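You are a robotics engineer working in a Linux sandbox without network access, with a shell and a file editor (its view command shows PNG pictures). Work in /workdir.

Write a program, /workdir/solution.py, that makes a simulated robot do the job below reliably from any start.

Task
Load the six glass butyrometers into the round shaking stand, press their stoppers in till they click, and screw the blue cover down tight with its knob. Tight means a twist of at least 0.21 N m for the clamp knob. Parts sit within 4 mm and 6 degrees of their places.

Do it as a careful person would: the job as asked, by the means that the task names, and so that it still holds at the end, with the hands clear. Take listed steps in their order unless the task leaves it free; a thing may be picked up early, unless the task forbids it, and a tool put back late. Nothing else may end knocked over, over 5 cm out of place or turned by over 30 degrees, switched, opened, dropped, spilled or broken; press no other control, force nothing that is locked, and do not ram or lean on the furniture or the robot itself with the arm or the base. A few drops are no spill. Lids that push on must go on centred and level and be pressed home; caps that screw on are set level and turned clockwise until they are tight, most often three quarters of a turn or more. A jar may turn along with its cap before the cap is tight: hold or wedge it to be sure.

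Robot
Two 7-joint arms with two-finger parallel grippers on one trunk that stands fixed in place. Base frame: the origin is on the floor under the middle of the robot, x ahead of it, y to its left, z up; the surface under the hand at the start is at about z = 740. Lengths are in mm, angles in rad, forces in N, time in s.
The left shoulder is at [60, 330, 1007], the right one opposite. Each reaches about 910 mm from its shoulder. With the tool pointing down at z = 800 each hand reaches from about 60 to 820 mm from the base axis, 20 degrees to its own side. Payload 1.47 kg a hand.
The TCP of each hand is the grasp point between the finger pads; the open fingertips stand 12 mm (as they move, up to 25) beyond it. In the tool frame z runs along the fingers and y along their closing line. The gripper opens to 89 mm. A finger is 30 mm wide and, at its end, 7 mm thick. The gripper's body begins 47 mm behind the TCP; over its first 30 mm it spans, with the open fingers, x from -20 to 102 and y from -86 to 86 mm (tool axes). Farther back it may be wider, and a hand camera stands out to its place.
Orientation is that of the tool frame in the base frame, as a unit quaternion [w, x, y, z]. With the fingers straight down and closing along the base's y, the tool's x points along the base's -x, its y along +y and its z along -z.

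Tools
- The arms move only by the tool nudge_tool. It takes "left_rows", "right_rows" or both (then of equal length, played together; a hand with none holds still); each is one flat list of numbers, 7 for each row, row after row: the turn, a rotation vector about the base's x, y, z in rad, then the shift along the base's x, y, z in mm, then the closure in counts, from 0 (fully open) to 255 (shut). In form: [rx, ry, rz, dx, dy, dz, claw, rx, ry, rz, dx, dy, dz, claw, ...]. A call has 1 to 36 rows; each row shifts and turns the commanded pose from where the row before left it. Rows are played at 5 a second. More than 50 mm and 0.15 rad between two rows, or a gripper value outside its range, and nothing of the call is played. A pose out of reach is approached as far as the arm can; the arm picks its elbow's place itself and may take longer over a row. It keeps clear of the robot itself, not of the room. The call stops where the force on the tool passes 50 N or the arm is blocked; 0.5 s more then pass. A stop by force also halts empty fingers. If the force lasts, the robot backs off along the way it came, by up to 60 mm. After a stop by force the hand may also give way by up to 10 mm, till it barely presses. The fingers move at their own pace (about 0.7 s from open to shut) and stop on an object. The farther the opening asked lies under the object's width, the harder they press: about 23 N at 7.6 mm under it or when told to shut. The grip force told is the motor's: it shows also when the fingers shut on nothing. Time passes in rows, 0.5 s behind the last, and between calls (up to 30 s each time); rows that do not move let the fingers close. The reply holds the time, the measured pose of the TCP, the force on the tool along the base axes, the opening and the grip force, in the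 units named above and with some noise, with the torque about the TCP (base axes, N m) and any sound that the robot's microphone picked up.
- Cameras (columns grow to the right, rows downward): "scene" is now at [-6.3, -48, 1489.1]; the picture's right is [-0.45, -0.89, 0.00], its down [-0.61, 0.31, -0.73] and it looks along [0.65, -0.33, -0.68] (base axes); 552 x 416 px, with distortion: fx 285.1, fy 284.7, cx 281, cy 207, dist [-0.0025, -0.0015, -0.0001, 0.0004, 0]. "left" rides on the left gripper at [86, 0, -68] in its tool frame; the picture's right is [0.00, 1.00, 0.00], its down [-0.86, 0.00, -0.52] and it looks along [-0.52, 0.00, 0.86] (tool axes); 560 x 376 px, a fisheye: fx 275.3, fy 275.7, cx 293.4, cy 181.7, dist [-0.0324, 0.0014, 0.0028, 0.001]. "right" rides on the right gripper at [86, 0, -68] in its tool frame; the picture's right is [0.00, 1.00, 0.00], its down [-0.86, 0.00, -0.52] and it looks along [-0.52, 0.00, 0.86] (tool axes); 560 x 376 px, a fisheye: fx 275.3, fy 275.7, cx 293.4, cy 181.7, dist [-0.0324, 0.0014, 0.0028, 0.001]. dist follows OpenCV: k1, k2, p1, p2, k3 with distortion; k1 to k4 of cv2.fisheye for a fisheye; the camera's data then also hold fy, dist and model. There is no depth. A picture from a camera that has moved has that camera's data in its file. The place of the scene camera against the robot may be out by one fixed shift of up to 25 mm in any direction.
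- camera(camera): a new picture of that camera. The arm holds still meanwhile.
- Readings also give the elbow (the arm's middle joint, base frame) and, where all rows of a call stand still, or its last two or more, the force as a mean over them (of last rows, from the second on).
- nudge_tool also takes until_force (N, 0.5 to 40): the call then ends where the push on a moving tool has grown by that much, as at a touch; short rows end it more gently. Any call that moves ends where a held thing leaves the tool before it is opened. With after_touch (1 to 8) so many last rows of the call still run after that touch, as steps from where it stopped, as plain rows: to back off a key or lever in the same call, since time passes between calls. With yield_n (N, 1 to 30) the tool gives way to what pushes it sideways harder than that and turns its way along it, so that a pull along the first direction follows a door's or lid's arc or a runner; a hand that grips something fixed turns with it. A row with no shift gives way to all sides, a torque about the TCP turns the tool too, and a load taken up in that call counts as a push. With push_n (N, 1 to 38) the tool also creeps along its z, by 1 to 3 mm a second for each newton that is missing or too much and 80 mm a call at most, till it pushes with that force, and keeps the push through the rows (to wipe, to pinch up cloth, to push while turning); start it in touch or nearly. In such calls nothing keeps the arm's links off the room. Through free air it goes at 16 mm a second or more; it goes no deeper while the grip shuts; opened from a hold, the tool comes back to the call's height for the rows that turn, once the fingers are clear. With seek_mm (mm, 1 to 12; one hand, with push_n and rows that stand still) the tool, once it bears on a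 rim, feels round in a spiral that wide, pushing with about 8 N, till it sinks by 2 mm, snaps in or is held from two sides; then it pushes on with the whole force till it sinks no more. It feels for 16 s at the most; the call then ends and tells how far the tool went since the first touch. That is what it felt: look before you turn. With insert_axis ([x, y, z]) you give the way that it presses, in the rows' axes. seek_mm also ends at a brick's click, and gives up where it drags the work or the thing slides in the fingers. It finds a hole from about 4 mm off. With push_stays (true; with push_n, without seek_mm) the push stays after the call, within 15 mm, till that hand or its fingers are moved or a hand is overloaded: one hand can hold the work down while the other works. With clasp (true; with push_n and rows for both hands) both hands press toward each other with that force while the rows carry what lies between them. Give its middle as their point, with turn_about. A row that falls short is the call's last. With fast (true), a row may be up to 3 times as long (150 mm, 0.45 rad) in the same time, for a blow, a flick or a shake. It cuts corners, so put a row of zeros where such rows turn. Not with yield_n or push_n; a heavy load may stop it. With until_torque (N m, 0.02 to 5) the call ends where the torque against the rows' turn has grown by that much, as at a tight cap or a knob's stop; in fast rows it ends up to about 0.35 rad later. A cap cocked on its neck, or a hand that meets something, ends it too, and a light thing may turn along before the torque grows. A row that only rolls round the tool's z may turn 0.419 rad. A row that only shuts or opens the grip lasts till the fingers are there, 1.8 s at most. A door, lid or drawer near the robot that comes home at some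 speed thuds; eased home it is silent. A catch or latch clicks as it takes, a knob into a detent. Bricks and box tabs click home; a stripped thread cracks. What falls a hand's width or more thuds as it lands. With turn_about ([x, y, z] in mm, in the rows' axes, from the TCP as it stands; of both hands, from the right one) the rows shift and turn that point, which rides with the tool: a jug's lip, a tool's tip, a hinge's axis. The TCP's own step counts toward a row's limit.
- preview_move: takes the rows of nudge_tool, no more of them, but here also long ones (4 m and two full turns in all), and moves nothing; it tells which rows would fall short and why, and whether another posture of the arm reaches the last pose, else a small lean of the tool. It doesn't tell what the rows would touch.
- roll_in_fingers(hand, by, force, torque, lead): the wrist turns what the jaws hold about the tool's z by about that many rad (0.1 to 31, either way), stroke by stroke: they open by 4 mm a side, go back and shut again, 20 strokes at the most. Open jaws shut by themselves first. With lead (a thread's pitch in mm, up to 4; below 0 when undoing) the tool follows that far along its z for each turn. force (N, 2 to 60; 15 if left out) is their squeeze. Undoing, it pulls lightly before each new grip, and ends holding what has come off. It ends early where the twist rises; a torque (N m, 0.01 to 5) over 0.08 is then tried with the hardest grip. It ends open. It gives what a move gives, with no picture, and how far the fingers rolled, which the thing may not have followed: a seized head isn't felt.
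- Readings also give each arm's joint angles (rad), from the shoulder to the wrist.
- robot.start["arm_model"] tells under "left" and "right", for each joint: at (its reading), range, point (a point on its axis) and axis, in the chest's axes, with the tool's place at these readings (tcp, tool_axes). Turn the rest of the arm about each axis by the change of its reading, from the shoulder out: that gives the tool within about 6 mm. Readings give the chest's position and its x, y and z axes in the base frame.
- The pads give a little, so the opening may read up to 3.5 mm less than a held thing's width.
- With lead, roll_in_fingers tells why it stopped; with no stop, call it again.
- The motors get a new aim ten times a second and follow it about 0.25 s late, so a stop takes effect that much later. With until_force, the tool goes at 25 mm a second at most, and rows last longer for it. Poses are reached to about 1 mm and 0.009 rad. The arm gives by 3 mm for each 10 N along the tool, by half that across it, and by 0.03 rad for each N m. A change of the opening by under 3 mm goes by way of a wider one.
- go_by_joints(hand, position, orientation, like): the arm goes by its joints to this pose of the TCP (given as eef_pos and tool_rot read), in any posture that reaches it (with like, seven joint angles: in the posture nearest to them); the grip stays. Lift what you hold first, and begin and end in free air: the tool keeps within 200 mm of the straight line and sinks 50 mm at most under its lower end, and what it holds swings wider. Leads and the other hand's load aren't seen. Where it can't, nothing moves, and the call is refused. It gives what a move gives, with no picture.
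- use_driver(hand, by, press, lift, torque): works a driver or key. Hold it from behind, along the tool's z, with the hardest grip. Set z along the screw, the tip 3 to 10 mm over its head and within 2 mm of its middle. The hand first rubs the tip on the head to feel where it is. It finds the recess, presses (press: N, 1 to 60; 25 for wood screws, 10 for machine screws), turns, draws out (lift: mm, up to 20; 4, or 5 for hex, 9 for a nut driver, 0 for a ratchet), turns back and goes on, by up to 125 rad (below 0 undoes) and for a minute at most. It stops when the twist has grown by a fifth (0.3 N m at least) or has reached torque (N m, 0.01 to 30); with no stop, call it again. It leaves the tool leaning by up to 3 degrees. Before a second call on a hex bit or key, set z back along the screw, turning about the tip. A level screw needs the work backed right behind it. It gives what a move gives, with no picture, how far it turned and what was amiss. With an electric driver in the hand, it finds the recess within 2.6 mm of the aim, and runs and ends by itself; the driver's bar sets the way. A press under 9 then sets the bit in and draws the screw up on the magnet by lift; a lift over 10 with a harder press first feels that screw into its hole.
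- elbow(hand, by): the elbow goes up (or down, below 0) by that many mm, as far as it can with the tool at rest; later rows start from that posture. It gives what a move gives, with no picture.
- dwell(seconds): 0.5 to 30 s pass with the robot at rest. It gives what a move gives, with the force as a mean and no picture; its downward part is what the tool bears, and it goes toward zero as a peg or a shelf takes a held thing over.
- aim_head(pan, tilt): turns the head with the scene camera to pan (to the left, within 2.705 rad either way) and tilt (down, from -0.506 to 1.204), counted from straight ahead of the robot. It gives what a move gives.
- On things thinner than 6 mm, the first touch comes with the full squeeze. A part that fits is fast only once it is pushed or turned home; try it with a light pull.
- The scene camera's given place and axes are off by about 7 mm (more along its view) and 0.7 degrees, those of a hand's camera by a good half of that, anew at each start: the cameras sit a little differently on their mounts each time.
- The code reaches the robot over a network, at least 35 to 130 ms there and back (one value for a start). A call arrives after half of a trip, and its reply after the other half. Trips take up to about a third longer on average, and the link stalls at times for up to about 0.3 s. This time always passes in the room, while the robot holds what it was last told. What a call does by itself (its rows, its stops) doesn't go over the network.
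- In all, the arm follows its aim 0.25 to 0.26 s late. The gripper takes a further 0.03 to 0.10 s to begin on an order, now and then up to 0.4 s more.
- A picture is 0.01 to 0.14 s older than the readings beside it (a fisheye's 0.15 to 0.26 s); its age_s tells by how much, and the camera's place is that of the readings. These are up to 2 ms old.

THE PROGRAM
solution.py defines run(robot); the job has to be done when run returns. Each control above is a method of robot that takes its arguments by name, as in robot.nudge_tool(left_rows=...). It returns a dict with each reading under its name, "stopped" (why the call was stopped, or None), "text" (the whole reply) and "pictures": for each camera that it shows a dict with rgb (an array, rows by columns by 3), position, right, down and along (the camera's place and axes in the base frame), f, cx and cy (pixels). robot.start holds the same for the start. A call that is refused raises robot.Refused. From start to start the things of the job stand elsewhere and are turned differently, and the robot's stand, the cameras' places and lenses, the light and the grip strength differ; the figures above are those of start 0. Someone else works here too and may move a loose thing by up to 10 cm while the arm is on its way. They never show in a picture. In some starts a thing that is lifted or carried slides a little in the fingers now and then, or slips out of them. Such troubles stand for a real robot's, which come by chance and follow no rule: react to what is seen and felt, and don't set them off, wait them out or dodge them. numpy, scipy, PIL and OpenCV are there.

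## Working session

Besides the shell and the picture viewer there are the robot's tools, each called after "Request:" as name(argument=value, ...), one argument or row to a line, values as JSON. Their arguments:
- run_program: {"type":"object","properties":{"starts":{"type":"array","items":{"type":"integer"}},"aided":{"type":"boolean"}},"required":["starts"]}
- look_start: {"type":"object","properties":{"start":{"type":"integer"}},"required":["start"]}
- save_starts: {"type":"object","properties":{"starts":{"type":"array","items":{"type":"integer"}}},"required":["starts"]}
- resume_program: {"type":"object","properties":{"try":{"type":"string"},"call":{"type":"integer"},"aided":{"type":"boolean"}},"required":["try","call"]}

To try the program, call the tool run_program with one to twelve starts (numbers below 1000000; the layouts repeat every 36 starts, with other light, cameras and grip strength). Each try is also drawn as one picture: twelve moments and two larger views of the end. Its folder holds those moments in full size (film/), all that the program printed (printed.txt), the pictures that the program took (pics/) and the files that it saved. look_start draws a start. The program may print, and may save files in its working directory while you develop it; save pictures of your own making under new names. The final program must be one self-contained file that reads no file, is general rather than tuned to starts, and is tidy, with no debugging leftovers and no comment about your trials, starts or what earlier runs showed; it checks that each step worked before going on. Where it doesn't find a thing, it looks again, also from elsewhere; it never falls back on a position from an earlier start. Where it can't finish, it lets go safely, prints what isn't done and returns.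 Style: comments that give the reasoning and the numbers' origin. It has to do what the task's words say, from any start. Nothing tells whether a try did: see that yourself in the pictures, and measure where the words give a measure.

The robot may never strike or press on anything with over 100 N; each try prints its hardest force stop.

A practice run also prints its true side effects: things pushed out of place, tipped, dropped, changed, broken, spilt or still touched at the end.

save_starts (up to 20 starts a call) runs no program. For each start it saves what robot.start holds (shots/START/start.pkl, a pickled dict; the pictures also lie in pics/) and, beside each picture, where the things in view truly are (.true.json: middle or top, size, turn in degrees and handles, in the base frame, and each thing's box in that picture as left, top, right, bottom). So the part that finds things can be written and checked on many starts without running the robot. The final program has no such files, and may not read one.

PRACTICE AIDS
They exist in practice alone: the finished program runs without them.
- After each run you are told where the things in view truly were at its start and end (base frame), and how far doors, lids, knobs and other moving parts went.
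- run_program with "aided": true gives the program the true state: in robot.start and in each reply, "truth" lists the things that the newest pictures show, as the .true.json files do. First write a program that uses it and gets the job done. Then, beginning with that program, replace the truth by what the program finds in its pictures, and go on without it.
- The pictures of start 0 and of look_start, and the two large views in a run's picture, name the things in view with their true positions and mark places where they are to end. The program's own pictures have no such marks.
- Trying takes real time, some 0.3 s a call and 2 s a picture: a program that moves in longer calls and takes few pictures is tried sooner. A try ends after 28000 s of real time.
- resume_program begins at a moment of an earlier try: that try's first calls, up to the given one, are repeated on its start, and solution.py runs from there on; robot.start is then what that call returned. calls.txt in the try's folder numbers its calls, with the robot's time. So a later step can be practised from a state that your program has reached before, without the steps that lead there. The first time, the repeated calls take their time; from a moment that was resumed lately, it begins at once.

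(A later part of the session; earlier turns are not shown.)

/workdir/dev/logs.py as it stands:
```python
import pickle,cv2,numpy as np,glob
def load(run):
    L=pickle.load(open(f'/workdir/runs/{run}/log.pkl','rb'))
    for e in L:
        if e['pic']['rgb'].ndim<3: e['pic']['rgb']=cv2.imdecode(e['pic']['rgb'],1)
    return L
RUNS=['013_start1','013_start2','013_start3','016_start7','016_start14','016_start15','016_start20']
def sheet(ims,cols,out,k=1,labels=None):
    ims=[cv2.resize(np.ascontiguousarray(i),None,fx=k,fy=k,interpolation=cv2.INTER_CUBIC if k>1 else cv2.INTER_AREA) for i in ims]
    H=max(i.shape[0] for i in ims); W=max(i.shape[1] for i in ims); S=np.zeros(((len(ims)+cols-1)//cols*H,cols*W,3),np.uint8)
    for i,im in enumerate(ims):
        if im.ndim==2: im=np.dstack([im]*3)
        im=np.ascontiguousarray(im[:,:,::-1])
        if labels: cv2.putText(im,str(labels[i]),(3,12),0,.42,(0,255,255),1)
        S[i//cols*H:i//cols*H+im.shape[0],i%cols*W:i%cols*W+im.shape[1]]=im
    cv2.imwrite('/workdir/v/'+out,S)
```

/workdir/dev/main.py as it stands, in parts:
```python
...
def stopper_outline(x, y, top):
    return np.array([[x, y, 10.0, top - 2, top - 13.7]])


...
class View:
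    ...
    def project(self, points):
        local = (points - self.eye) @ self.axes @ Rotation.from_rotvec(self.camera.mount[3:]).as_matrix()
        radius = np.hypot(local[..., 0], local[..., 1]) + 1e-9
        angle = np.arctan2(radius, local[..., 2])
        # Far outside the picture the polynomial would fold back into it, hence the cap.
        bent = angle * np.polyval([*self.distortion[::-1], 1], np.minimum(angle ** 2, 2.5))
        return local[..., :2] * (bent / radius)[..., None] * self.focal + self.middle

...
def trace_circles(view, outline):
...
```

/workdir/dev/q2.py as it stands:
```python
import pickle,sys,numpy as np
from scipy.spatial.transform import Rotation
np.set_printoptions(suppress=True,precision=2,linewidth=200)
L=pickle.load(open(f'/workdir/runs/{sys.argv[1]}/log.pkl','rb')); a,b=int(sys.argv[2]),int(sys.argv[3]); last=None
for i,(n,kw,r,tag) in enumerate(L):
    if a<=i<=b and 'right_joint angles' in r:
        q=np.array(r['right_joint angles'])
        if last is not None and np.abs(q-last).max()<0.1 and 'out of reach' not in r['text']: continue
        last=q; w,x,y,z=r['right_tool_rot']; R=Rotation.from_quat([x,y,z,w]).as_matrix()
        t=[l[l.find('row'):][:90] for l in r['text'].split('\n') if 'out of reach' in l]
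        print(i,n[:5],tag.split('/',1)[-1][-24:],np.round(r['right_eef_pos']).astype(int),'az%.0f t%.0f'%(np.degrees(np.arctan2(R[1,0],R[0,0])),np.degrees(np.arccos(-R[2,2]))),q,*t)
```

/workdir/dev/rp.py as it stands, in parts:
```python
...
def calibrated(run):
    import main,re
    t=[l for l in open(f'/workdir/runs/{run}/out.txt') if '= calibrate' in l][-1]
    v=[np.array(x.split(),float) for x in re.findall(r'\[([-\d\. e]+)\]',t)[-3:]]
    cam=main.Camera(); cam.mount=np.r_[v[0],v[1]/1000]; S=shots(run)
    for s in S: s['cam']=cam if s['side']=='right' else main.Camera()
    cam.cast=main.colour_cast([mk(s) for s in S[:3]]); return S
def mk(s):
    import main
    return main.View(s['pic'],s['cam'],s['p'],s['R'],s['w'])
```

Request:
run_program(
  starts=[5,8,21,18,2,34,27,19],
  aided=true,
)

```text
start 5: the program ran to its end; ended at 1005 s after 655 calls; force stops 0; side effects: none; picture: runs/054_start5/film.png
truly, at the start (base frame, mm): shaking stand middle [682.0, -418.0, 865.0], turned -157.0 degrees; butyrometer middle [502.0, -446.0, 841.0], turned -135.0 degrees; butyrometer middle [442.0, -506.0, 841.0], turned -135.0 degrees; butyrometer middle [555.0, -499.0, 841.0], turned -135.0 degrees; butyrometer middle [495.0, -559.0, 841.0], turned -135.0 degrees; butyrometer middle [608.0, -552.0, 841.0], turned -135.0 degrees; butyrometer middle [548.0, -612.0, 841.0], turned -135.0 degrees; stand cover middle [823.0, -291.0, 755.0], turned -138.0 degrees; rubber stopper middle [646.0, -172.0, 759.0], turned -135.0 degrees; rubber stopper middle [688.0, -130.0, 759.0], turned -135.0 degrees; rubber stopper middle [682.0, -209.0, 759.0], turned -135.0 degrees; rubber stopper middle [725.0, -166.0, 759.0], turned -135.0 degrees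; rubber stopper middle [719.0, -246.0, 759.0], turned -135.0 degrees; rubber stopper middle [762.0, -203.0, 759.0], turned -135.0 degrees; clamp knob middle [903.0, -175.0, 751.0], turned -163.0 degrees
truly, at the end (base frame, mm): shaking stand middle [769.0, -444.0, 865.0], turned -160.0 degrees; butyrometer middle [778.0, -393.0, 841.0], turned -133.0 degrees; butyrometer middle [720.0, -462.0, 841.0], turned -154.0 degrees; butyrometer middle [809.0, -478.0, 841.0], turned -73.0 degrees; butyrometer middle [760.0, -496.0, 841.0], turned -113.0 degrees; butyrometer middle [818.0, -425.0, 841.0], turned -175.0 degrees; butyrometer middle [729.0, -411.0, 841.0], turned -125.0 degrees; stand cover middle [770.0, -444.0, 960.0], turned -100.0 degrees; rubber stopper middle [729.0, -411.0, 937.0], turned -116.0 degrees; rubber stopper middle [720.0, -462.0, 937.0], turned -155.0 degrees; rubber stopper middle [778.0, -393.0, 937.0], turned -145.0 degrees; rubber stopper middle [760.0, -496.0, 937.0], turned -95.0 degrees; rubber stopper middle [818.0, -426.0, 937.0], turned -96.0 degrees; rubber stopper middle [809.0, -478.0, 937.0], turned -146.0 degrees; clamp knob middle [769.0, -444.0, 987.0], turned 98.0 degrees
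[655] Done: six butyrometers loaded and stoppered, the cover on and its knob tight.

start 8: the program ran to its end; ended at 982 s after 705 calls; force stops 0; side effects: none; picture: runs/054_start8/film.png
truly, at the start (base frame, mm): shaking stand middle [681.0, -445.0, 865.0], turned -133.0 degrees; butyrometer middle [502.0, -446.0, 841.0], turned -135.0 degrees; butyrometer middle [442.0, -506.0, 841.0], turned -135.0 degrees; butyrometer middle [555.0, -499.0, 841.0], turned -135.0 degrees; butyrometer middle [495.0, -559.0, 841.0], turned -135.0 degrees; butyrometer middle [608.0, -552.0, 841.0], turned -135.0 degrees; butyrometer middle [548.0, -612.0, 841.0], turned -135.0 degrees; stand cover middle [866.0, -253.0, 755.0], turned -138.0 degrees; rubber stopper middle [646.0, -172.0, 759.0], turned -135.0 degrees; rubber stopper middle [688.0, -130.0, 759.0], turned -135.0 degrees; rubber stopper middle [682.0, -209.0, 759.0], turned -135.0 degrees; rubber stopper middle [725.0, -166.0, 759.0], turned -135.0 degrees; rubber stopper middle [719.0, -246.0, 759.0], turned -135.0 degrees; rubber stopper middle [762.0, -203.0, 759.0], turned -135.0 degrees; clamp knob middle [731.0, -71.0, 751.0], turned -139.0 degrees
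truly, at the end (base frame, mm): shaking stand middle [744.0, -447.0, 865.0], turned -132.0 degrees; butyrometer middle [728.0, -398.0, 841.0], turned -136.0 degrees; butyrometer middle [693.0, -436.0, 841.0], turned 175.0 degrees; butyrometer middle [795.0, -459.0, 841.0], turned -125.0 degrees; butyrometer middle [708.0, -486.0, 841.0], turned -126.0 degrees; butyrometer middle [780.0, -409.0, 841.0], turned -167.0 degrees; stand cover middle [745.0, -447.0, 960.0], turned -132.0 degrees; rubber stopper middle [708.0, -486.0, 937.0], turned -132.0 degrees; rubber stopper middle [693.0, -436.0, 937.0], turned -156.0 degrees; rubber stopper middle [760.0, -497.0, 937.0], turned -98.0 degrees; rubber stopper middle [728.0, -398.0, 937.0], turned -137.0 degrees; rubber stopper middle [795.0, -459.0, 937.0], turned -126.0 degrees; rubber stopper middle [780.0, -409.0, 937.0], turned -166.0 degrees; clamp knob middle [744.0, -447.0, 987.0], turned -104.0 degrees
[705] Done: six butyrometers loaded and stoppered, the cover on and its knob tight.

start 21: the program ran to its end; ended at 1194 s after 697 calls; force stops 0; side effects: none; picture: runs/054_start21/film.png
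truly, at the start (base frame, mm): shaking stand middle [654.0, -389.0, 865.0], turned -138.0 degrees; butyrometer middle [502.0, -446.0, 841.0], turned -135.0 degrees; butyrometer middle [442.0, -506.0, 841.0], turned -135.0 degrees; butyrometer middle [555.0, -499.0, 841.0], turned -135.0 degrees; butyrometer middle [495.0, -559.0, 841.0], turned -135.0 degrees; butyrometer middle [608.0, -552.0, 841.0], turned -135.0 degrees; butyrometer middle [548.0, -612.0, 841.0], turned -135.0 degrees; stand cover middle [856.0, -289.0, 755.0], turned -128.0 degrees; rubber stopper middle [646.0, -172.0, 759.0], turned -135.0 degrees; rubber stopper middle [688.0, -130.0, 759.0], turned -135.0 degrees; rubber stopper middle [682.0, -209.0, 759.0], turned -135.0 degrees; rubber stopper middle [725.0, -166.0, 759.0], turned -135.0 degrees; rubber stopper middle [719.0, -246.0, 759.0], turned -135.0 degrees; rubber stopper middle [762.0, -203.0, 759.0], turned -135.0 degrees; clamp knob middle [808.0, -158.0, 751.0], turned -169.0 degrees
truly, at the end (base frame, mm): shaking stand middle [646.0, -319.0, 865.0], turned -138.0 degrees; butyrometer middle [685.0, -284.0, 841.0], turned -90.0 degrees; butyrometer middle [595.0, -304.0, 841.0], turned -75.0 degrees; butyrometer middle [635.0, -267.0, 841.0], turned -126.0 degrees; butyrometer middle [695.0, -334.0, 841.0], turned -146.0 degrees; butyrometer middle [608.0, -354.0, 841.0], turned -135.0 degrees; stand cover middle [646.0, -319.0, 960.0], turned -76.0 degrees; rubber stopper middle [657.0, -369.0, 937.0], turned 175.0 degrees; rubber stopper middle [596.0, -304.0, 937.0], turned -155.0 degrees; rubber stopper middle [684.0, -284.0, 937.0], turned -135.0 degrees; rubber stopper middle [608.0, -354.0, 937.0], turned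 -105.0 degrees; rubber stopper middle [695.0, -334.0, 937.0], turned 4.0 degrees; rubber stopper middle [635.0, -267.0, 937.0], turned -104.0 degrees; clamp knob middle [646.0, -319.0, 987.0], turned -106.0 degrees
[167] Trouble: the butyrometer is not in the fingers
[697] Done: six butyrometers loaded and stoppered, the cover on and its knob tight.

start 18: the program ran to its end; ended at 1109 s after 648 calls; force stops 0; side effects: none; picture: runs/054_start18/film.png
truly, at the start (base frame, mm): shaking stand middle [651.0, -391.0, 865.0], turned -140.0 degrees; butyrometer middle [502.0, -446.0, 841.0], turned -135.0 degrees; butyrometer middle [442.0, -506.0, 841.0], turned -135.0 degrees; butyrometer middle [555.0, -499.0, 841.0], turned -135.0 degrees; butyrometer middle [495.0, -559.0, 841.0], turned -135.0 degrees; butyrometer middle [608.0, -552.0, 841.0], turned -135.0 degrees; butyrometer middle [548.0, -612.0, 841.0], turned -135.0 degrees; stand cover middle [852.0, -309.0, 755.0], turned -161.0 degrees; rubber stopper middle [646.0, -172.0, 759.0], turned -135.0 degrees; rubber stopper middle [688.0, -130.0, 759.0], turned -135.0 degrees; rubber stopper middle [682.0, -209.0, 759.0], turned -135.0 degrees; rubber stopper middle [725.0, -166.0, 759.0], turned -135.0 degrees; rubber stopper middle [719.0, -246.0, 759.0], turned -135.0 degrees; rubber stopper middle [762.0, -203.0, 759.0], turned -135.0 degrees; clamp knob middle [755.0, -118.0, 751.0], turned -147.0 degrees
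truly, at the end (base frame, mm): shaking stand middle [701.0, -348.0, 865.0], turned -139.0 degrees; butyrometer middle [692.0, -297.0, 841.0], turned -135.0 degrees; butyrometer middle [711.0, -399.0, 841.0], turned -75.0 degrees; butyrometer middle [652.0, -330.0, 841.0], turned -84.0 degrees; butyrometer middle [750.0, -364.0, 841.0], turned -135.0 degrees; butyrometer middle [662.0, -381.0, 841.0], turned -134.0 degrees; stand cover middle [702.0, -347.0, 960.0], turned -139.0 degrees; rubber stopper middle [662.0, -381.0, 937.0], turned -135.0 degrees; rubber stopper middle [652.0, -330.0, 937.0], turned -135.0 degrees; rubber stopper middle [741.0, -315.0, 937.0], turned -105.0 degrees; rubber stopper middle [692.0, -297.0, 937.0], turned -135.0 degrees; rubber stopper middle [750.0, -364.0, 937.0], turned 4.0 degrees; rubber stopper middle [711.0, -399.0, 937.0], turned -135.0 degrees; clamp knob middle [701.0, -348.0, 987.0], turned -163.0 degrees
[648] Done: six butyrometers loaded and stoppered, the cover on and its knob tight.

start 2: the program ran to its end; ended at 974 s after 589 calls; force stops 0; side effects: none; picture: runs/054_start2/film.png
truly, at the start (base frame, mm): shaking stand middle [662.0, -412.0, 865.0], turned -162.0 degrees; butyrometer middle [502.0, -446.0, 841.0], turned -135.0 degrees; butyrometer middle [442.0, -506.0, 841.0], turned -135.0 degrees; butyrometer middle [555.0, -499.0, 841.0], turned -135.0 degrees; butyrometer middle [495.0, -559.0, 841.0], turned -135.0 degrees; butyrometer middle [608.0, -552.0, 841.0], turned -135.0 degrees; butyrometer middle [548.0, -612.0, 841.0], turned -135.0 degrees; stand cover middle [891.0, -294.0, 755.0], turned -132.0 degrees; rubber stopper middle [646.0, -172.0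, 759.0], turned -135.0 degrees; rubber stopper middle [688.0, -130.0, 759.0], turned -135.0 degrees; rubber stopper middle [682.0, -209.0, 759.0], turned -135.0 degrees; rubber stopper middle [725.0, -166.0, 759.0], turned -135.0 degrees; rubber stopper middle [719.0, -246.0, 759.0], turned -135.0 degrees; rubber stopper middle [762.0, -203.0, 759.0], turned -135.0 degrees; clamp knob middle [772.0, -104.0, 751.0], turned -114.0 degrees
truly, at the end (base frame, mm): shaking stand middle [621.0, -334.0, 865.0], turned -167.0 degrees; butyrometer middle [636.0, -285.0, 841.0], turned -65.0 degrees; butyrometer middle [672.0, -322.0, 841.0], turned -128.0 degrees; butyrometer middle [571.0, -346.0, 841.0], turned -165.0 degrees; butyrometer middle [585.0, -296.0, 841.0], turned -104.0 degrees; butyrometer middle [607.0, -384.0, 841.0], turned -105.0 degrees; stand cover middle [622.0, -334.0, 960.0], turned -107.0 degrees; rubber stopper middle [636.0, -285.0, 937.0], turned -165.0 degrees; rubber stopper middle [571.0, -346.0, 937.0], turned -180.0 degrees; rubber stopper middle [656.0, -372.0, 937.0], turned -138.0 degrees; rubber stopper middle [585.0, -296.0, 937.0], turned -126.0 degrees; rubber stopper middle [672.0, -322.0, 937.0], turned -56.0 degrees; rubber stopper middle [607.0, -384.0, 937.0], turned -64.0 degrees; clamp knob middle [621.0, -334.0, 987.0], turned 153.0 degrees
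[589] Done: six butyrometers loaded and stoppered, the cover on and its knob tight.

start 34: the program ran to its end; ended at 982 s after 598 calls; force stops 0; side effects: none; picture: runs/054_start34/film.png
truly, at the start (base frame, mm): shaking stand middle [671.0, -410.0, 865.0], turned -125.0 degrees; butyrometer middle [502.0, -446.0, 841.0], turned -135.0 degrees; butyrometer middle [442.0, -506.0, 841.0], turned -135.0 degrees; butyrometer middle [555.0, -499.0, 841.0], turned -135.0 degrees; butyrometer middle [495.0, -559.0, 841.0], turned -135.0 degrees; butyrometer middle [608.0, -552.0, 841.0], turned -135.0 degrees; butyrometer middle [548.0, -612.0, 841.0], turned -135.0 degrees; stand cover middle [844.0, -296.0, 755.0], turned -127.0 degrees; rubber stopper middle [646.0, -172.0, 759.0], turned -135.0 degrees; rubber stopper middle [688.0, -130.0, 759.0], turned -135.0 degrees; rubber stopper middle [682.0, -209.0, 759.0], turned -135.0 degrees; rubber stopper middle [725.0, -166.0, 759.0], turned -135.0 degrees; rubber stopper middle [719.0, -246.0, 759.0], turned -135.0 degrees; rubber stopper middle [762.0, -203.0, 759.0], turned -135.0 degrees; clamp knob middle [819.0, -115.0, 751.0], turned -130.0 degrees
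truly, at the end (base frame, mm): shaking stand middle [661.0, -333.0, 865.0], turned -131.0 degrees; butyrometer middle [695.0, -293.0, 841.0], turned -75.0 degrees; butyrometer middle [610.0, -323.0, 841.0], turned -75.0 degrees; butyrometer middle [644.0, -284.0, 841.0], turned -135.0 degrees; butyrometer middle [628.0, -372.0, 841.0], turned -125.0 degrees; stand cover middle [662.0, -333.0, 960.0], turned -71.0 degrees; rubber stopper middle [679.0, -382.0, 937.0], turned 165.0 degrees; rubber stopper middle [610.0, -323.0, 937.0], turned 174.0 degrees; rubber stopper middle [695.0, -293.0, 937.0], turned -146.0 degrees; rubber stopper middle [628.0, -372.0, 937.0], turned -126.0 degrees; rubber stopper middle [712.0, -342.0, 937.0], turned -146.0 degrees; rubber stopper middle [644.0, -284.0, 937.0], turned -135.0 degrees; clamp knob middle [661.0, -333.0, 987.0], turned -135.0 degrees
[514] Trouble: the right hand doesn't get to its place
[598] Done: six butyrometers loaded and stoppered, the cover on and its knob tight.

start 27: the program ran to its end; ended at 1106 s after 771 calls; force stops 0; side effects: none; picture: runs/054_start27/film.png
truly, at the start (base frame, mm): shaking stand middle [675.0, -413.0, 865.0], turned -161.0 degrees; butyrometer middle [502.0, -446.0, 841.0], turned -135.0 degrees; butyrometer middle [442.0, -506.0, 841.0], turned -135.0 degrees; butyrometer middle [555.0, -499.0, 841.0], turned -135.0 degrees; butyrometer middle [495.0, -559.0, 841.0], turned -135.0 degrees; butyrometer middle [608.0, -552.0, 841.0], turned -135.0 degrees; butyrometer middle [548.0, -612.0, 841.0], turned -135.0 degrees; stand cover middle [847.0, -293.0, 755.0], turned -122.0 degrees; rubber stopper middle [646.0, -172.0, 759.0],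 turned -135.0 degrees; rubber stopper middle [688.0, -130.0, 759.0], turned -135.0 degrees; rubber stopper middle [682.0, -209.0, 759.0], turned -135.0 degrees; rubber stopper middle [725.0, -166.0, 759.0], turned -135.0 degrees; rubber stopper middle [719.0, -246.0, 759.0], turned -135.0 degrees; rubber stopper middle [762.0, -203.0, 759.0], turned -135.0 degrees; clamp knob middle [769.0, -74.0, 751.0], turned -123.0 degrees
truly, at the end (base frame, mm): shaking stand middle [744.0, -444.0, 865.0], turned -158.0 degrees; butyrometer middle [752.0, -393.0, 841.0], turned -152.0 degrees; butyrometer middle [697.0, -465.0, 841.0], turned -154.0 degrees; butyrometer middle [737.0, -495.0, 841.0], turned -105.0 degrees; butyrometer middle [792.0, -425.0, 841.0], turned -172.0 degrees; butyrometer middle [704.0, -413.0, 841.0], turned -124.0 degrees; stand cover middle [744.0, -444.0, 960.0], turned -98.0 degrees; rubber stopper middle [696.0, -465.0, 937.0], turned -135.0 degrees; rubber stopper middle [704.0, -413.0, 937.0], turned -135.0 degrees; rubber stopper middle [737.0, -495.0, 937.0], turned -95.0 degrees; rubber stopper middle [752.0, -393.0, 937.0], turned -155.0 degrees; rubber stopper middle [785.0, -476.0, 937.0], turned -135.0 degrees; rubber stopper middle [792.0, -425.0, 937.0], turned -104.0 degrees; clamp knob middle [744.0, -444.0, 987.0], turned -93.0 degrees
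[771] Done: six butyrometers loaded and stoppered, the cover on and its knob tight.

start 19: the program ran to its end; ended at 1580 s after 995 calls; force stops 0; side effects: none; picture: runs/054_start19/film.png
truly, at the start (base frame, mm): shaking stand middle [679.0, -397.0, 865.0], turned -152.0 degrees; butyrometer middle [502.0, -446.0, 841.0], turned -135.0 degrees; butyrometer middle [442.0, -506.0, 841.0], turned -135.0 degrees; butyrometer middle [555.0, -499.0, 841.0], turned -135.0 degrees; butyrometer middle [495.0, -559.0, 841.0], turned -135.0 degrees; butyrometer middle [608.0, -552.0, 841.0], turned -135.0 degrees; butyrometer middle [548.0, -612.0, 841.0], turned -135.0 degrees; stand cover middle [884.0, -269.0, 755.0], turned -132.0 degrees; rubber stopper middle [646.0, -172.0, 759.0], turned -135.0 degrees; rubber stopper middle [688.0, -130.0, 759.0], turned -135.0 degrees; rubber stopper middle [682.0, -209.0, 759.0], turned -135.0 degrees; rubber stopper middle [725.0, -166.0, 759.0], turned -135.0 degrees; rubber stopper middle [719.0, -246.0, 759.0], turned -135.0 degrees; rubber stopper middle [762.0, -203.0, 759.0], turned -135.0 degrees; clamp knob middle [766.0, -106.0, 751.0], turned -161.0 degrees
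truly, at the end (base frame, mm): shaking stand middle [759.0, -363.0, 865.0], turned -141.0 degrees; butyrometer middle [808.0, -382.0, 841.0], turned -62.0 degrees; butyrometer middle [719.0, -395.0, 841.0], turned -133.0 degrees; butyrometer middle [711.0, -345.0, 841.0], turned -84.0 degrees; butyrometer middle [751.0, -311.0, 841.0], turned -124.0 degrees; butyrometer middle [768.0, -414.0, 841.0], turned -77.0 degrees; stand cover middle [760.0, -363.0, 960.0], turned -141.0 degrees; rubber stopper middle [719.0, -395.0, 937.0], turned -137.0 degrees; rubber stopper middle [711.0, -345.0, 937.0], turned -107.0 degrees; rubber stopper middle [768.0, -414.0, 937.0], turned -88.0 degrees; rubber stopper middle [751.0, -311.0, 937.0], turned -137.0 degrees; rubber stopper middle [808.0, -382.0, 937.0], turned -91.0 degrees; rubber stopper middle [799.0, -330.0, 937.0], turned -167.0 degrees; clamp knob middle [759.0, -363.0, 987.0], turned -129.0 degrees
[348] Trouble: the stopper doesn't find the neck
[538] Trouble: the stopper is not in the fingers
[956] Trouble: the knob is not to be seen on the stand
[995] Done: six butyrometers loaded and stoppered, the cover on and its knob tight.
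```

```bash
cd /workdir; cp dev/main.py solution.py; for d in runs/054_*; do echo "== $d"; grep "STAGED\|push \| F \[.*\]$\|!!!\|pull_cover\|Traceback" $d/out.txt | grep -v "nudge_tool" | cut -c1-140; grep leans $d/out.txt | grep "\[0\.[0-6]\|, 0\.[0-6]" | cut -c1-120; done
```

```text
== runs/054_start18
[52 62]  push [50.4 46.2] -1.30984900548107 R(az-47,t20)
[56 86]  F [-10.7, -8.6, 7.0]
[76 106]  push [5.  8.1] 0.8078791484540541 R(az-31,t30)
[81 121]  F [-6.7, -8.2, 2.9]
[114 156]  STAGED [ 700.1 -347.7   -0.3]
[497 688]    pull_cover [2] [2]
[523 738]    pull_cover [2] [2]
[639 1007]        > roll_in_fingers {'hand': 'right', 'by': 25, 'lead': 1.25, 'torque': 0.29} |  | [] F [-0.3, -0.3, 0.2] z [701.6, -347.4, 
[640 1068]        > roll_in_fingers {'hand': 'right', 'by': 25, 'lead': 1.25, 'torque': 0.29} |  | [] F [0.3, -0.2, -0.7] z [701.0, -347.3, 
[641 1102]        > roll_in_fingers {'hand': 'right', 'by': 25, 'lead': 1.25, 'torque': 0.29} | the twist at the wrist rose to the torque as
[648 1109]  !!! Done: six butyrometers loaded and stoppered, the cover on and its knob tight.
== runs/054_start19
[49 56]  push [67.6 42.5] 0.7723299512958469 R(az-58,t30)
[53 82]  F [-0.2, 0.4, 0.0]
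[72 100]  push [-15.    9.9] -1.1940505936257706 R(az57,t45)
[79 119]  F [9.2, -5.7, 3.4]
[98 140]  STAGED [ 748.6 -356.3    0.5]
[348 479]  !!! Trouble: the stopper doesn't find the neck
[538 871]  !!! Trouble: the stopper is not in the fingers
[722 1129]    pull_cover [2] [2]
[956 1540]  !!! Trouble: the knob is not to be seen on the stand
[995 1580]  !!! Done: six butyrometers loaded and stoppered, the cover on and its knob tight.
[172 239]     leans ['R(az-20,t45)', 'R(az50,t45)'] [1.48, 0.61]
== runs/054_start2
[50 58]  push [-42.3  76.4] 0.7114458208426219 R(az29,t5)
[55 85]  F [3.7, -7.7, 0.9]
[76 106]  STAGED [ 620.9 -332.7    0.2]
[461 607]    pull_cover [2] [2]
[580 871]        > roll_in_fingers {'hand': 'right', 'by': 25, 'lead': 1.25, 'torque': 0.29} |  | [] F [-0.8, 1.0, -0.1] z [621.7, -333.5, 1
[581 932]        > roll_in_fingers {'hand': 'right', 'by': 25, 'lead': 1.25, 'torque': 0.29} |  | [] F [0.3, 0.5, -0.5] z [620.6, -334.1, 10
[582 967]        > roll_in_fingers {'hand': 'right', 'by': 25, 'lead': 1.25, 'torque': 0.29} | the twist at the wrist rose to the torque ask
[589 974]  !!! Done: six butyrometers loaded and stoppered, the cover on and its knob tight.
== runs/054_start21
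[55 62]  push [-6.6 68.3] 0.7297104451243819 R(az6,t0)
[60 87]  F [1.6, -3.9, 0.3]
[93 124]  STAGED [ 646.5 -318.5   -0.3]
[167 223]  !!! Trouble: the butyrometer is not in the fingers
[549 758]    pull_cover [2] [2]
[577 816]    pull_cover [2] [2]
[688 1090]        > roll_in_fingers {'hand': 'right', 'by': 25, 'lead': 1.25, 'torque': 0.29} |  | [] F [-0.1, 0.5, 0.5] z [646.1, -318.8, 1
[689 1152]        > roll_in_fingers {'hand': 'right', 'by': 25, 'lead': 1.25, 'torque': 0.29} |  | [] F [-0.3, -0.2, -0.1] z [644.8, -319.1,
[690 1186]        > roll_in_fingers {'hand': 'right', 'by': 25, 'lead': 1.25, 'torque': 0.29} | the twist at the wrist rose to the torque as
[697 1194]  !!! Done: six butyrometers loaded and stoppered, the cover on and its knob tight.
[364 483]     leans ['R(az-80,t50)', 'R(az60,t50)'] [0.38, 0.6]
== runs/054_start27
[49 60]  push [ 72.6 -35.1] 0.718665242016149 R(az-116,t15)
[54 88]  F [-9.4, 4.9, 3.9]
[75 109]  push [ 7.3 -5.3] 0.7480397318842511 R(az54,t20)
[82 129]  F [-8.3, 5.0, 4.1]
[103 150]  STAGED [ 744.5 -445.1    0.4]
[771 1106]  !!! Done: six butyrometers loaded and stoppered, the cover on and its knob tight.
[120 168]     leans ['R(az-20,t45)', 'R(az-60,t45)'] [1.48, 0.68]
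[152 215]     leans ['R(az-20,t45)', 'R(az50,t45)'] [1.48, 0.57]
== runs/054_start34
[50 59]  push [-13.1  75.9] 0.7585983296703257 R(az10,t15)
[55 86]  F [0.8, -7.6, -0.9]
[87 120]  STAGED [ 661.1 -333.    -0.2]
[514 703]  !!! Trouble: the right hand doesn't get to its place
[589 879]        > roll_in_fingers {'hand': 'right', 'by': 25, 'lead': 1.25, 'torque': 0.29} |  | [] F [-0.2, -0.5, 0.3] z [661.6, -332.7, 1
[590 940]        > roll_in_fingers {'hand': 'right', 'by': 25, 'lead': 1.25, 'torque': 0.29} |  | [] F [0.4, -0.2, -0.6] z [661.5, -332.8, 1
[591 974]        > roll_in_fingers {'hand': 'right', 'by': 25, 'lead': 1.25, 'torque': 0.29} | the twist at the wrist rose to the torque ask
[598 982]  !!! Done: six butyrometers loaded and stoppered, the cover on and its knob tight.
== runs/054_start5
[47 58]  push [ 85.  -21.6] 0.7337961009931736 R(az-104,t15)
[52 85]  F [-8.7, 3.5, 4.6]
[71 104]  push [-4.   4.3] 0.26853742162423033 R(az43,t45)
[78 123]  F [7.2, -6.7, 1.0]
[97 143]  STAGED [ 768.9 -444.     0.4]
[655 1005]  !!! Done: six butyrometers loaded and stoppered, the cover on and its knob tight.
[114 161]     leans ['R(az-20,t45)', 'R(az-60,t45)'] [1.48, 0.42]
[143 203]     leans ['R(az-20,t45)', 'R(az40,t45)'] [1.48, 0.38]
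== runs/054_start8
[53 58]  push [63.1 -1.2] 0.7263933720780442 R(az-91,t20)
[57 83]  F [-10.4, 2.1, 4.0]
[79 105]  STAGED [ 745.3 -445.8   -0.2]
[705 982]  !!! Done: six butyrometers loaded and stoppered, the cover on and its knob tight.
[136 173]     leans ['R(az-20,t23)', 'R(az-10,t22)'] [1.48, 0.36]
```

```bash
cd /workdir; grep -v " fit Fit\|find_strays\|find_stand" runs/054_start34/out.txt | grep -B14 -A14 "Trouble" | cut -c1-190; python dev/q2.py 054_start34 500 522
```

```text
[500 682]   thread_on 1020.0 983.5 968.5
[501 682]    lower 968.5 1.5 7
[502 690]        > nudge_tool {'until_force': 7} | row 35: touch | [] F [-0.6, 0.4, -0.1] z [652.9, -333.9, 982.8] 
[502 690]     = lower True top [ 661.2 -333.5  974.9] w 31.1
[502 690]    = thread_on None top [ 661.2 -333.5  974.9] w 31.1
[504 691]   measure_load view
[504 691]    = measure_load True top [ 661.  -333.5  975. ] w 31.1 TRUE [662.0, -333.0, 961.0] [945.0, 976.0] tilt 0 yaw -70.0
[506 694]   height_of cover 975.5
[508 695]    = height_of 975.0
[508 695]  set_knob
[508 695]   knob_lean
[508 695]    = knob_lean (-0.3, 0)
[508 695]     leans ['R(az-10,t30)', 'R(az0,t30)'] [1.47, 1.47]
[508 695]   pick knob [ 818.6 -115.5] R(az-10,t30)
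[514 703]  !!! Trouble: the right hand doesn't get to its place
[514 703]  free_hand
[515 704]  survey
[515 704]   change_posture [ 400. -430. 1120.] R(az-90,t0) [7]
[515 704]    climb 1120.0
[535 728]   find_parts [3]
[535 728]    = find_parts {'butyrometer': [], 'stopper': [], 'cover': [], 'knob': [[819.0, -116.0]]}
[535 728]   = survey None stand [ 661.6 -333.1] -9.9 TRUE [661.0, -333.0] -130.0
[535 728]  set_knob
[535 728]   knob_lean
[535 728]    = knob_lean (-0.3, 0)
[535 728]     leans ['R(az-10,t30)', 'R(az0,t30)'] [1.47, 1.47]
[535 728]   pick knob [ 818.8 -115.6] R(az-10,t30)
[541 744]    grip knob 32 [ 818.  -115.9  763. ] [ 816.7 -115.   775.3] R(az-10,t30)
[547 753]    = pick None top [ 818.2 -117.   787.5] w 31.4
501 nudge fit_cover/thread_on [ 653 -334 1031] az7 t55 [ 1.54 -0.16 -1.56  2.36 -0.1  -0.17 -0.11]
502 nudge it_cover/thread_on/lower [ 653 -334  983] az7 t55 [ 2.05 -0.21 -2.05  2.4   0.03 -0.31 -0.25]
506 nudge fit_cover [ 652 -333 1022] az7 t55 [ 1.64 -0.16 -1.66  2.37 -0.08 -0.2  -0.13]
509 nudge set_knob/pick [ 652 -334 1040] az7 t55 [ 1.42 -0.17 -1.44  2.35 -0.11 -0.14 -0.1 ]
510 nudge set_knob/pick [ 699 -273 1041] az1 t48 [ 2.57 -0.15 -2.5   2.06 -0.53  0.14  0.49]
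511 nudge set_knob/pick [ 766 -177 1040] az-6 t37 [ 2.8  -0.57 -2.34  1.46 -0.89  0.78  0.84]
512 nudge set_knob/pick [ 808 -121 1040] az-10 t30 [ 3.06 -1.1  -1.83  0.76 -1.45  1.38  0.83] row 2 (row 2: joint 1 at its end (1 is at the shoulder); short by 8.0 mm and 0.017 rad)
513 nudge set_knob/pick [ 809 -120 1039] az-10 t30 [ 3.06 -1.2  -1.55  0.74 -1.72  1.49  0.82] row 1 (row 1: joint 1 at its end (1 is at the shoulder); short by 6.0 mm and 0.017 rad)
514 nudge set_knob/pick [ 809 -121 1040] az-10 t30 [ 3.06 -1.2  -1.56  0.74 -1.72  1.49  0.83] row 1 (row 1: joint 1 at its end (1 is at the shoulder); short by 6.0 mm and 0.017 rad)
516 nudge vey/change_posture/climb [ 804 -123 1059] az-10 t30 [ 3.07 -1.17 -1.55  0.73 -1.71  1.51  0.82] row 1 (row 1: joint 1 at its end (1 is at the shoulder); short by 21.0 mm and 0.0 rad)
517 nudge vey/change_posture/climb [ 805 -122 1090] az-10 t33 [ 2.92 -1.18 -1.43  0.86 -1.62  1.41  0.78]
519 go_by survey/change_posture [ 400 -430 1119] az-90 t0 [-0.65 -0.42  0.27  2.    0.11  1.55  1.17]
521 nudge survey [ 415 -438 1123] az-77 t7 [-0.61 -0.45  0.27  2.04  0.04  1.44  0.98]
522 nudge survey [ 430 -448 1125] az-65 t14 [-0.56 -0.48  0.25  2.1  -0.01  1.3   0.79]
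```

```bash
cd /workdir; grep -v "find_strays\|find_stand" runs/054_start19/out.txt | grep -B22 "Trouble" | cut -c1-200
```

```text
[312 421]    = lower_tube 0.1
[314 423]  fit_stopper
[314 423]     leans ['R(az-70,t50)', 'R(az60,t50)'] [1.46, 1.37]
[314 423]   pick stopper [ 718.7 -244.2] R(az-70,t50)
[321 439]      fit Fit([ 718.5 -244.2] 1.00 32)
[321 439]      fit Fit([ 718.5 -244.2] 1.00 32)
[321 439]      fit Fit([ 718.5 -244.2] 0.97 32)
[321 439]    grip stopper 19 [ 718.5 -244.2  772. ] [ 715.6 -237.7  787.9] R(az-70,t50)
[326 445]    = pick None top [ 719.  -244.   796.5] w 20.1
[326 445]   carry [ 792.9 -383.8] 1025.0 R(az60,t50)
[332 454]    = carry None top [ 792.  -384.2 1025. ] w 20.1
[334 455]   follow_stand view
[334 455]      fit Fit([ 748.5 -356.4    0.5] 0.70 228)
[334 455]    = follow_stand None stand [ 748.5 -356.4] 28.4 TRUE [749.0, -357.0] -152.0
[334 455]   measure_load view
[334 455]      fit Fit([1039.4] 0.52 25)
[334 455]      fit Fit([1025.] 0.00 24)
[334 455]    = measure_load True top [ 792.  -383.7 1039.4] w 20.1 TRUE [793.0, -383.0, 1012.0] [999.0, 1025.0] tilt 1 yaw -5.0
[346 465]   lower 940.0 2 8
[347 467]       > nudge_tool {'until_force': 8} | row 7: touch | [] F [1.4, -1.6, 0.5] z [789.8, -393.3, 962.6] 
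[347 467]    = lower True top [ 793.4 -386.7  961.1] w 20.0
[348 479]      > nudge_tool {'push_n': 12, 'seek_mm': 4, 'insert_axis': [0, 0, -1]} |  | [] F [3.6, -5.9, 7.7] z [799.7, -390.0, 962.0] ["right joints allow a turn about the tool's z of: [4.712, -2.09
[348 479]  !!! Trouble: the stopper doesn't find the neck
--
[448 670]     = carry None top [ 600.  -201.6  792.7] w 19.8
[450 672]    lower 762.0 1.5 3
[451 676]        > nudge_tool {'until_force': 3} | row 16: touch | [] F [0.5, 0.4, 0.4] z [609.2, -198.5, 776.3] 
[451 676]     = lower True top [ 599.7 -202.3  766.3] w 19.8
[453 678]   close_views [ 600. -202.] 780.0
[478 727]    = close_views [3]
[478 727]      fit_fallen [ 601.5 -201.1  765.1] [0.0, 0.0, 1.0] TRUE ([602.0, -202.0, 753.0], [740.0, 766.0], 0)
[478 727]   plan_turn stopper [ 601.5 -201.1  765.1] [0. 0. 1.]
[478 727]    = plan_turn (20, [ 598.4 -203.9  779. ], Hold(1.38 [ 602. -201.] ax[0.0, 0.0, 1.0] R(az35,t40)), Hold(1.37 [ 719. -244.] ax[0.0, 0.0, 1.0] R(az-15,t40)))
[484 762]   grip stopper 20 [ 601.5 -201.1  765.1] [ 598.4 -203.9  779. ] R(az35,t40)
[489 768]   set_down [ 718.9 -244.2  772. ] R(az-15,t40)
[490 768]    carry [ 718.9 -244.2  772. ] 792.0 R(az-15,t40) 1040.0
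[498 787]     = carry None top [ 718.1 -244.4  791.6] w 20.0
[500 788]    lower 762.0 1.5 3
[501 792]        > nudge_tool {'until_force': 3} | row 14: touch | [] F [0.4, 0.5, 1.8] z [715.0, -244.8, 787.2] 
[501 792]     = lower True top [ 718.9 -245.2  773.1] w 20.0
[503 794]   close_views [ 718.9 -244.2] 780.0
[526 831]    = close_views [3]
[526 831]      fit_fallen [ 718.4 -244.3  758.1] [0.0, -0.0, -1.0] TRUE ([719.0, -245.0, 759.0], [746.0, 772.0], 0)
[526 831]   plan_turn stopper [ 718.4 -244.3  758.1] [ 0. -0. -1.]
[526 831]    = plan_turn (20, [ 715.1 -241.8  785. ], Hold(0.37 [ 718. -244.] ax[0.0, -0.0, -1.0] R(az-45,t40)), Hold(0.67 [ 680. -282.] ax[-0.0, -0.0, -1.0] R(az-105,t40)))
[532 865]   grip stopper 20 [ 718.4 -244.3  758.1] [ 715.1 -241.8  785. ] R(az-45,t40)
[538 871]  !!! Trouble: the stopper is not in the fingers
--
[802 1268]   measure_load view
[802 1268]      fit Fit([1023.3] 0.66 53)
[802 1268]      fit Fit([1023.3] 0.66 53)
[802 1268]    = measure_load True top [ 765.8 -359.1 1023.3] w 31.6 TRUE [767.0, -359.0, 1013.0] [1001.0, 1024.0] tilt 0 yaw -109.0
[802 1268]   thread_on 1013.0 1008.5 1000.0
[803 1270]    lower 1000.0 1.5 7
[804 1272]        > nudge_tool {'until_force': 7} | row 7: touch | [] F [-2.2, -1.6, 0.5] z [764.2, -361.2, 1017.6] 
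[804 1272]     = lower True top [ 764.2 -360.4 1005.4] w 31.6
[804 1272]    = thread_on None top [ 764.2 -360.4 1005.4] w 31.6
[804 1272]   screw_down 20
[804 1272]    crank_knob
[952 1537]        > nudge_tool {'turn_about': [1.2807654563429196, 0.7119995110407444, 0.0], 'until_torque': 0.29} | row 3: the torque grew by the amount asked | [] F [-1.2, 1.0, 0.2] z [763.7, -361.0
[952 1537]     = crank_knob True
[954 1539]    height_of knob 998.5
[956 1540]       fit Fit([ 761.  -361.3  984.1] 0.51 57)
[956 1540]       fit Fit([ 761.  -361.3  983.9] 0.49 57)
[956 1540]       fit Fit([ 762.9 -360.5  991.8] 0.36 61)
[956 1540]       fit Fit([ 765.1 -358.6 1002.8] 0.31 64)
[956 1540]       fit Fit([ 765.9 -358.3 1006.3] 0.23 65)
[956 1540]       fit Fit([ 765.8 -358.3 1006.4] 0.27 66)
[956 1540]       fit Fit([ 766.7 -358.1 1010.1] 0.36 67)
[956 1540]       fit Fit([ 759.1 -362.5  999. ] 0.95 62)
[956 1540]  !!! Trouble: the knob is not to be seen on the stand
```

```bash
cd /workdir; grep "follow_stand None\|= survey\|= stopper_heights\|seek_mm" runs/054_start19/out.txt | cut -c1-190 | sed -n 7,50p; cd dev; cat > g9.py <<'E'
from rp import *
import main
from main import *
S=calibrated('054_start19')
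s=[s for s in S if s['i']==334][0]; v=mk(s); im=s['pic']['rgb'][:,:,::-1].copy(); im=cv2.resize(im,None,fx=3,fy=3,interpolation=cv2.INTER_CUBIC)
for top,c in ((1025,(0,255,0)),(1039.4,(255,0,255))):
    o=stopper_outline(792,-383.7,top); loc,n=trace_circles(v,o)
    for p in v.project(loc(o)): cv2.circle(im,tuple(int(x*3+1) for x in p),1,c,-1)
free=cv2.resize(v.free,None,fx=3,fy=3,interpolation=cv2.INTER_NEAREST); im[(cv2.Canny((free*255).astype(np.uint8),50,100)>0)]=(0,255,255)
c=(v.project(np.array([792,-383.7,1020]))*3).astype(int)
cv2.imwrite('/workdir/v/g9.png',im[c[1]-300:c[1]+200,c[0]-350:c[0]+350])
E
python g9.py
```

```text
[196 267]    = follow_stand None stand [ 748.4 -356.4] 28.4 TRUE [749.0, -358.0] -152.0
[232 313]    = follow_stand None stand [ 748.6 -356.4] 28.3 TRUE [749.0, -358.0] -152.0
[268 359]    = follow_stand None stand [ 748.3 -356.2] 28.3 TRUE [749.0, -357.0] -152.0
[303 405]    = follow_stand None stand [ 748.7 -356.5] 28.3 TRUE [749.0, -357.0] -152.0
[334 455]    = follow_stand None stand [ 748.5 -356.4] 28.4 TRUE [749.0, -357.0] -152.0
[348 479]      > nudge_tool {'push_n': 12, 'seek_mm': 4, 'insert_axis': [0, 0, -1]} |  | [] F [3.6, -5.9, 7.7] z [799.7, -390.0, 962.0] ["right joints allow a turn about the tool's z of: [4.
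[363 519]       > nudge_tool {'push_n': 6, 'seek_mm': 3, 'insert_axis': [0, 0, -1]} | row 2: it sank and bears again, or is held from two sides | [] F [-0.6, 1.1, 2.3] z [714.6, -229.0, 786.
[408 571]   = survey None stand [ 764.7 -359.4] 41.4 TRUE [765.0, -361.0] -139.0
[557 892]   = survey None stand [ 764.7 -359.5] 41.4 TRUE [765.0, -361.0] -139.0
[571 917]    = follow_stand None stand [ 764.2 -359.1] 41.8 TRUE [765.0, -361.0] -139.0
[593 950]    = follow_stand None stand [ 764.4 -359.4] 41.4 TRUE [765.0, -361.0] -139.0
[619 989]    = follow_stand None stand [ 764.6 -359.5] 41.3 TRUE [765.0, -361.0] -139.0
[644 1027]    = follow_stand None stand [ 764.4 -359.6] 40.9 TRUE [765.0, -361.0] -139.0
[674 1066]    = follow_stand None stand [ 764.7 -359.5] 41.1 TRUE [765.0, -361.0] -139.0
[705 1109]    = follow_stand None stand [ 764.4 -359.6] 41.1 TRUE [765.0, -361.0] -139.0
[722 1129]    = stopper_heights [950.1 950.2 949.8 949.9 950.2 949.9] stand [ 764.7 -359.6] 41.1 TRUE [765.0, -361.0] -139.0
[747 1178]     = survey None stand [ 764.9 -359.4] 41.2 TRUE [765.0, -361.0] -139.0
[802 1268]    = follow_stand None stand [ 764.2 -359.1] 41.2 TRUE [765.0, -361.0] -139.0
[974 1558]   = survey None stand [ 759.4 -361.8] 41.2 TRUE [759.0, -363.0] -144.0
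```

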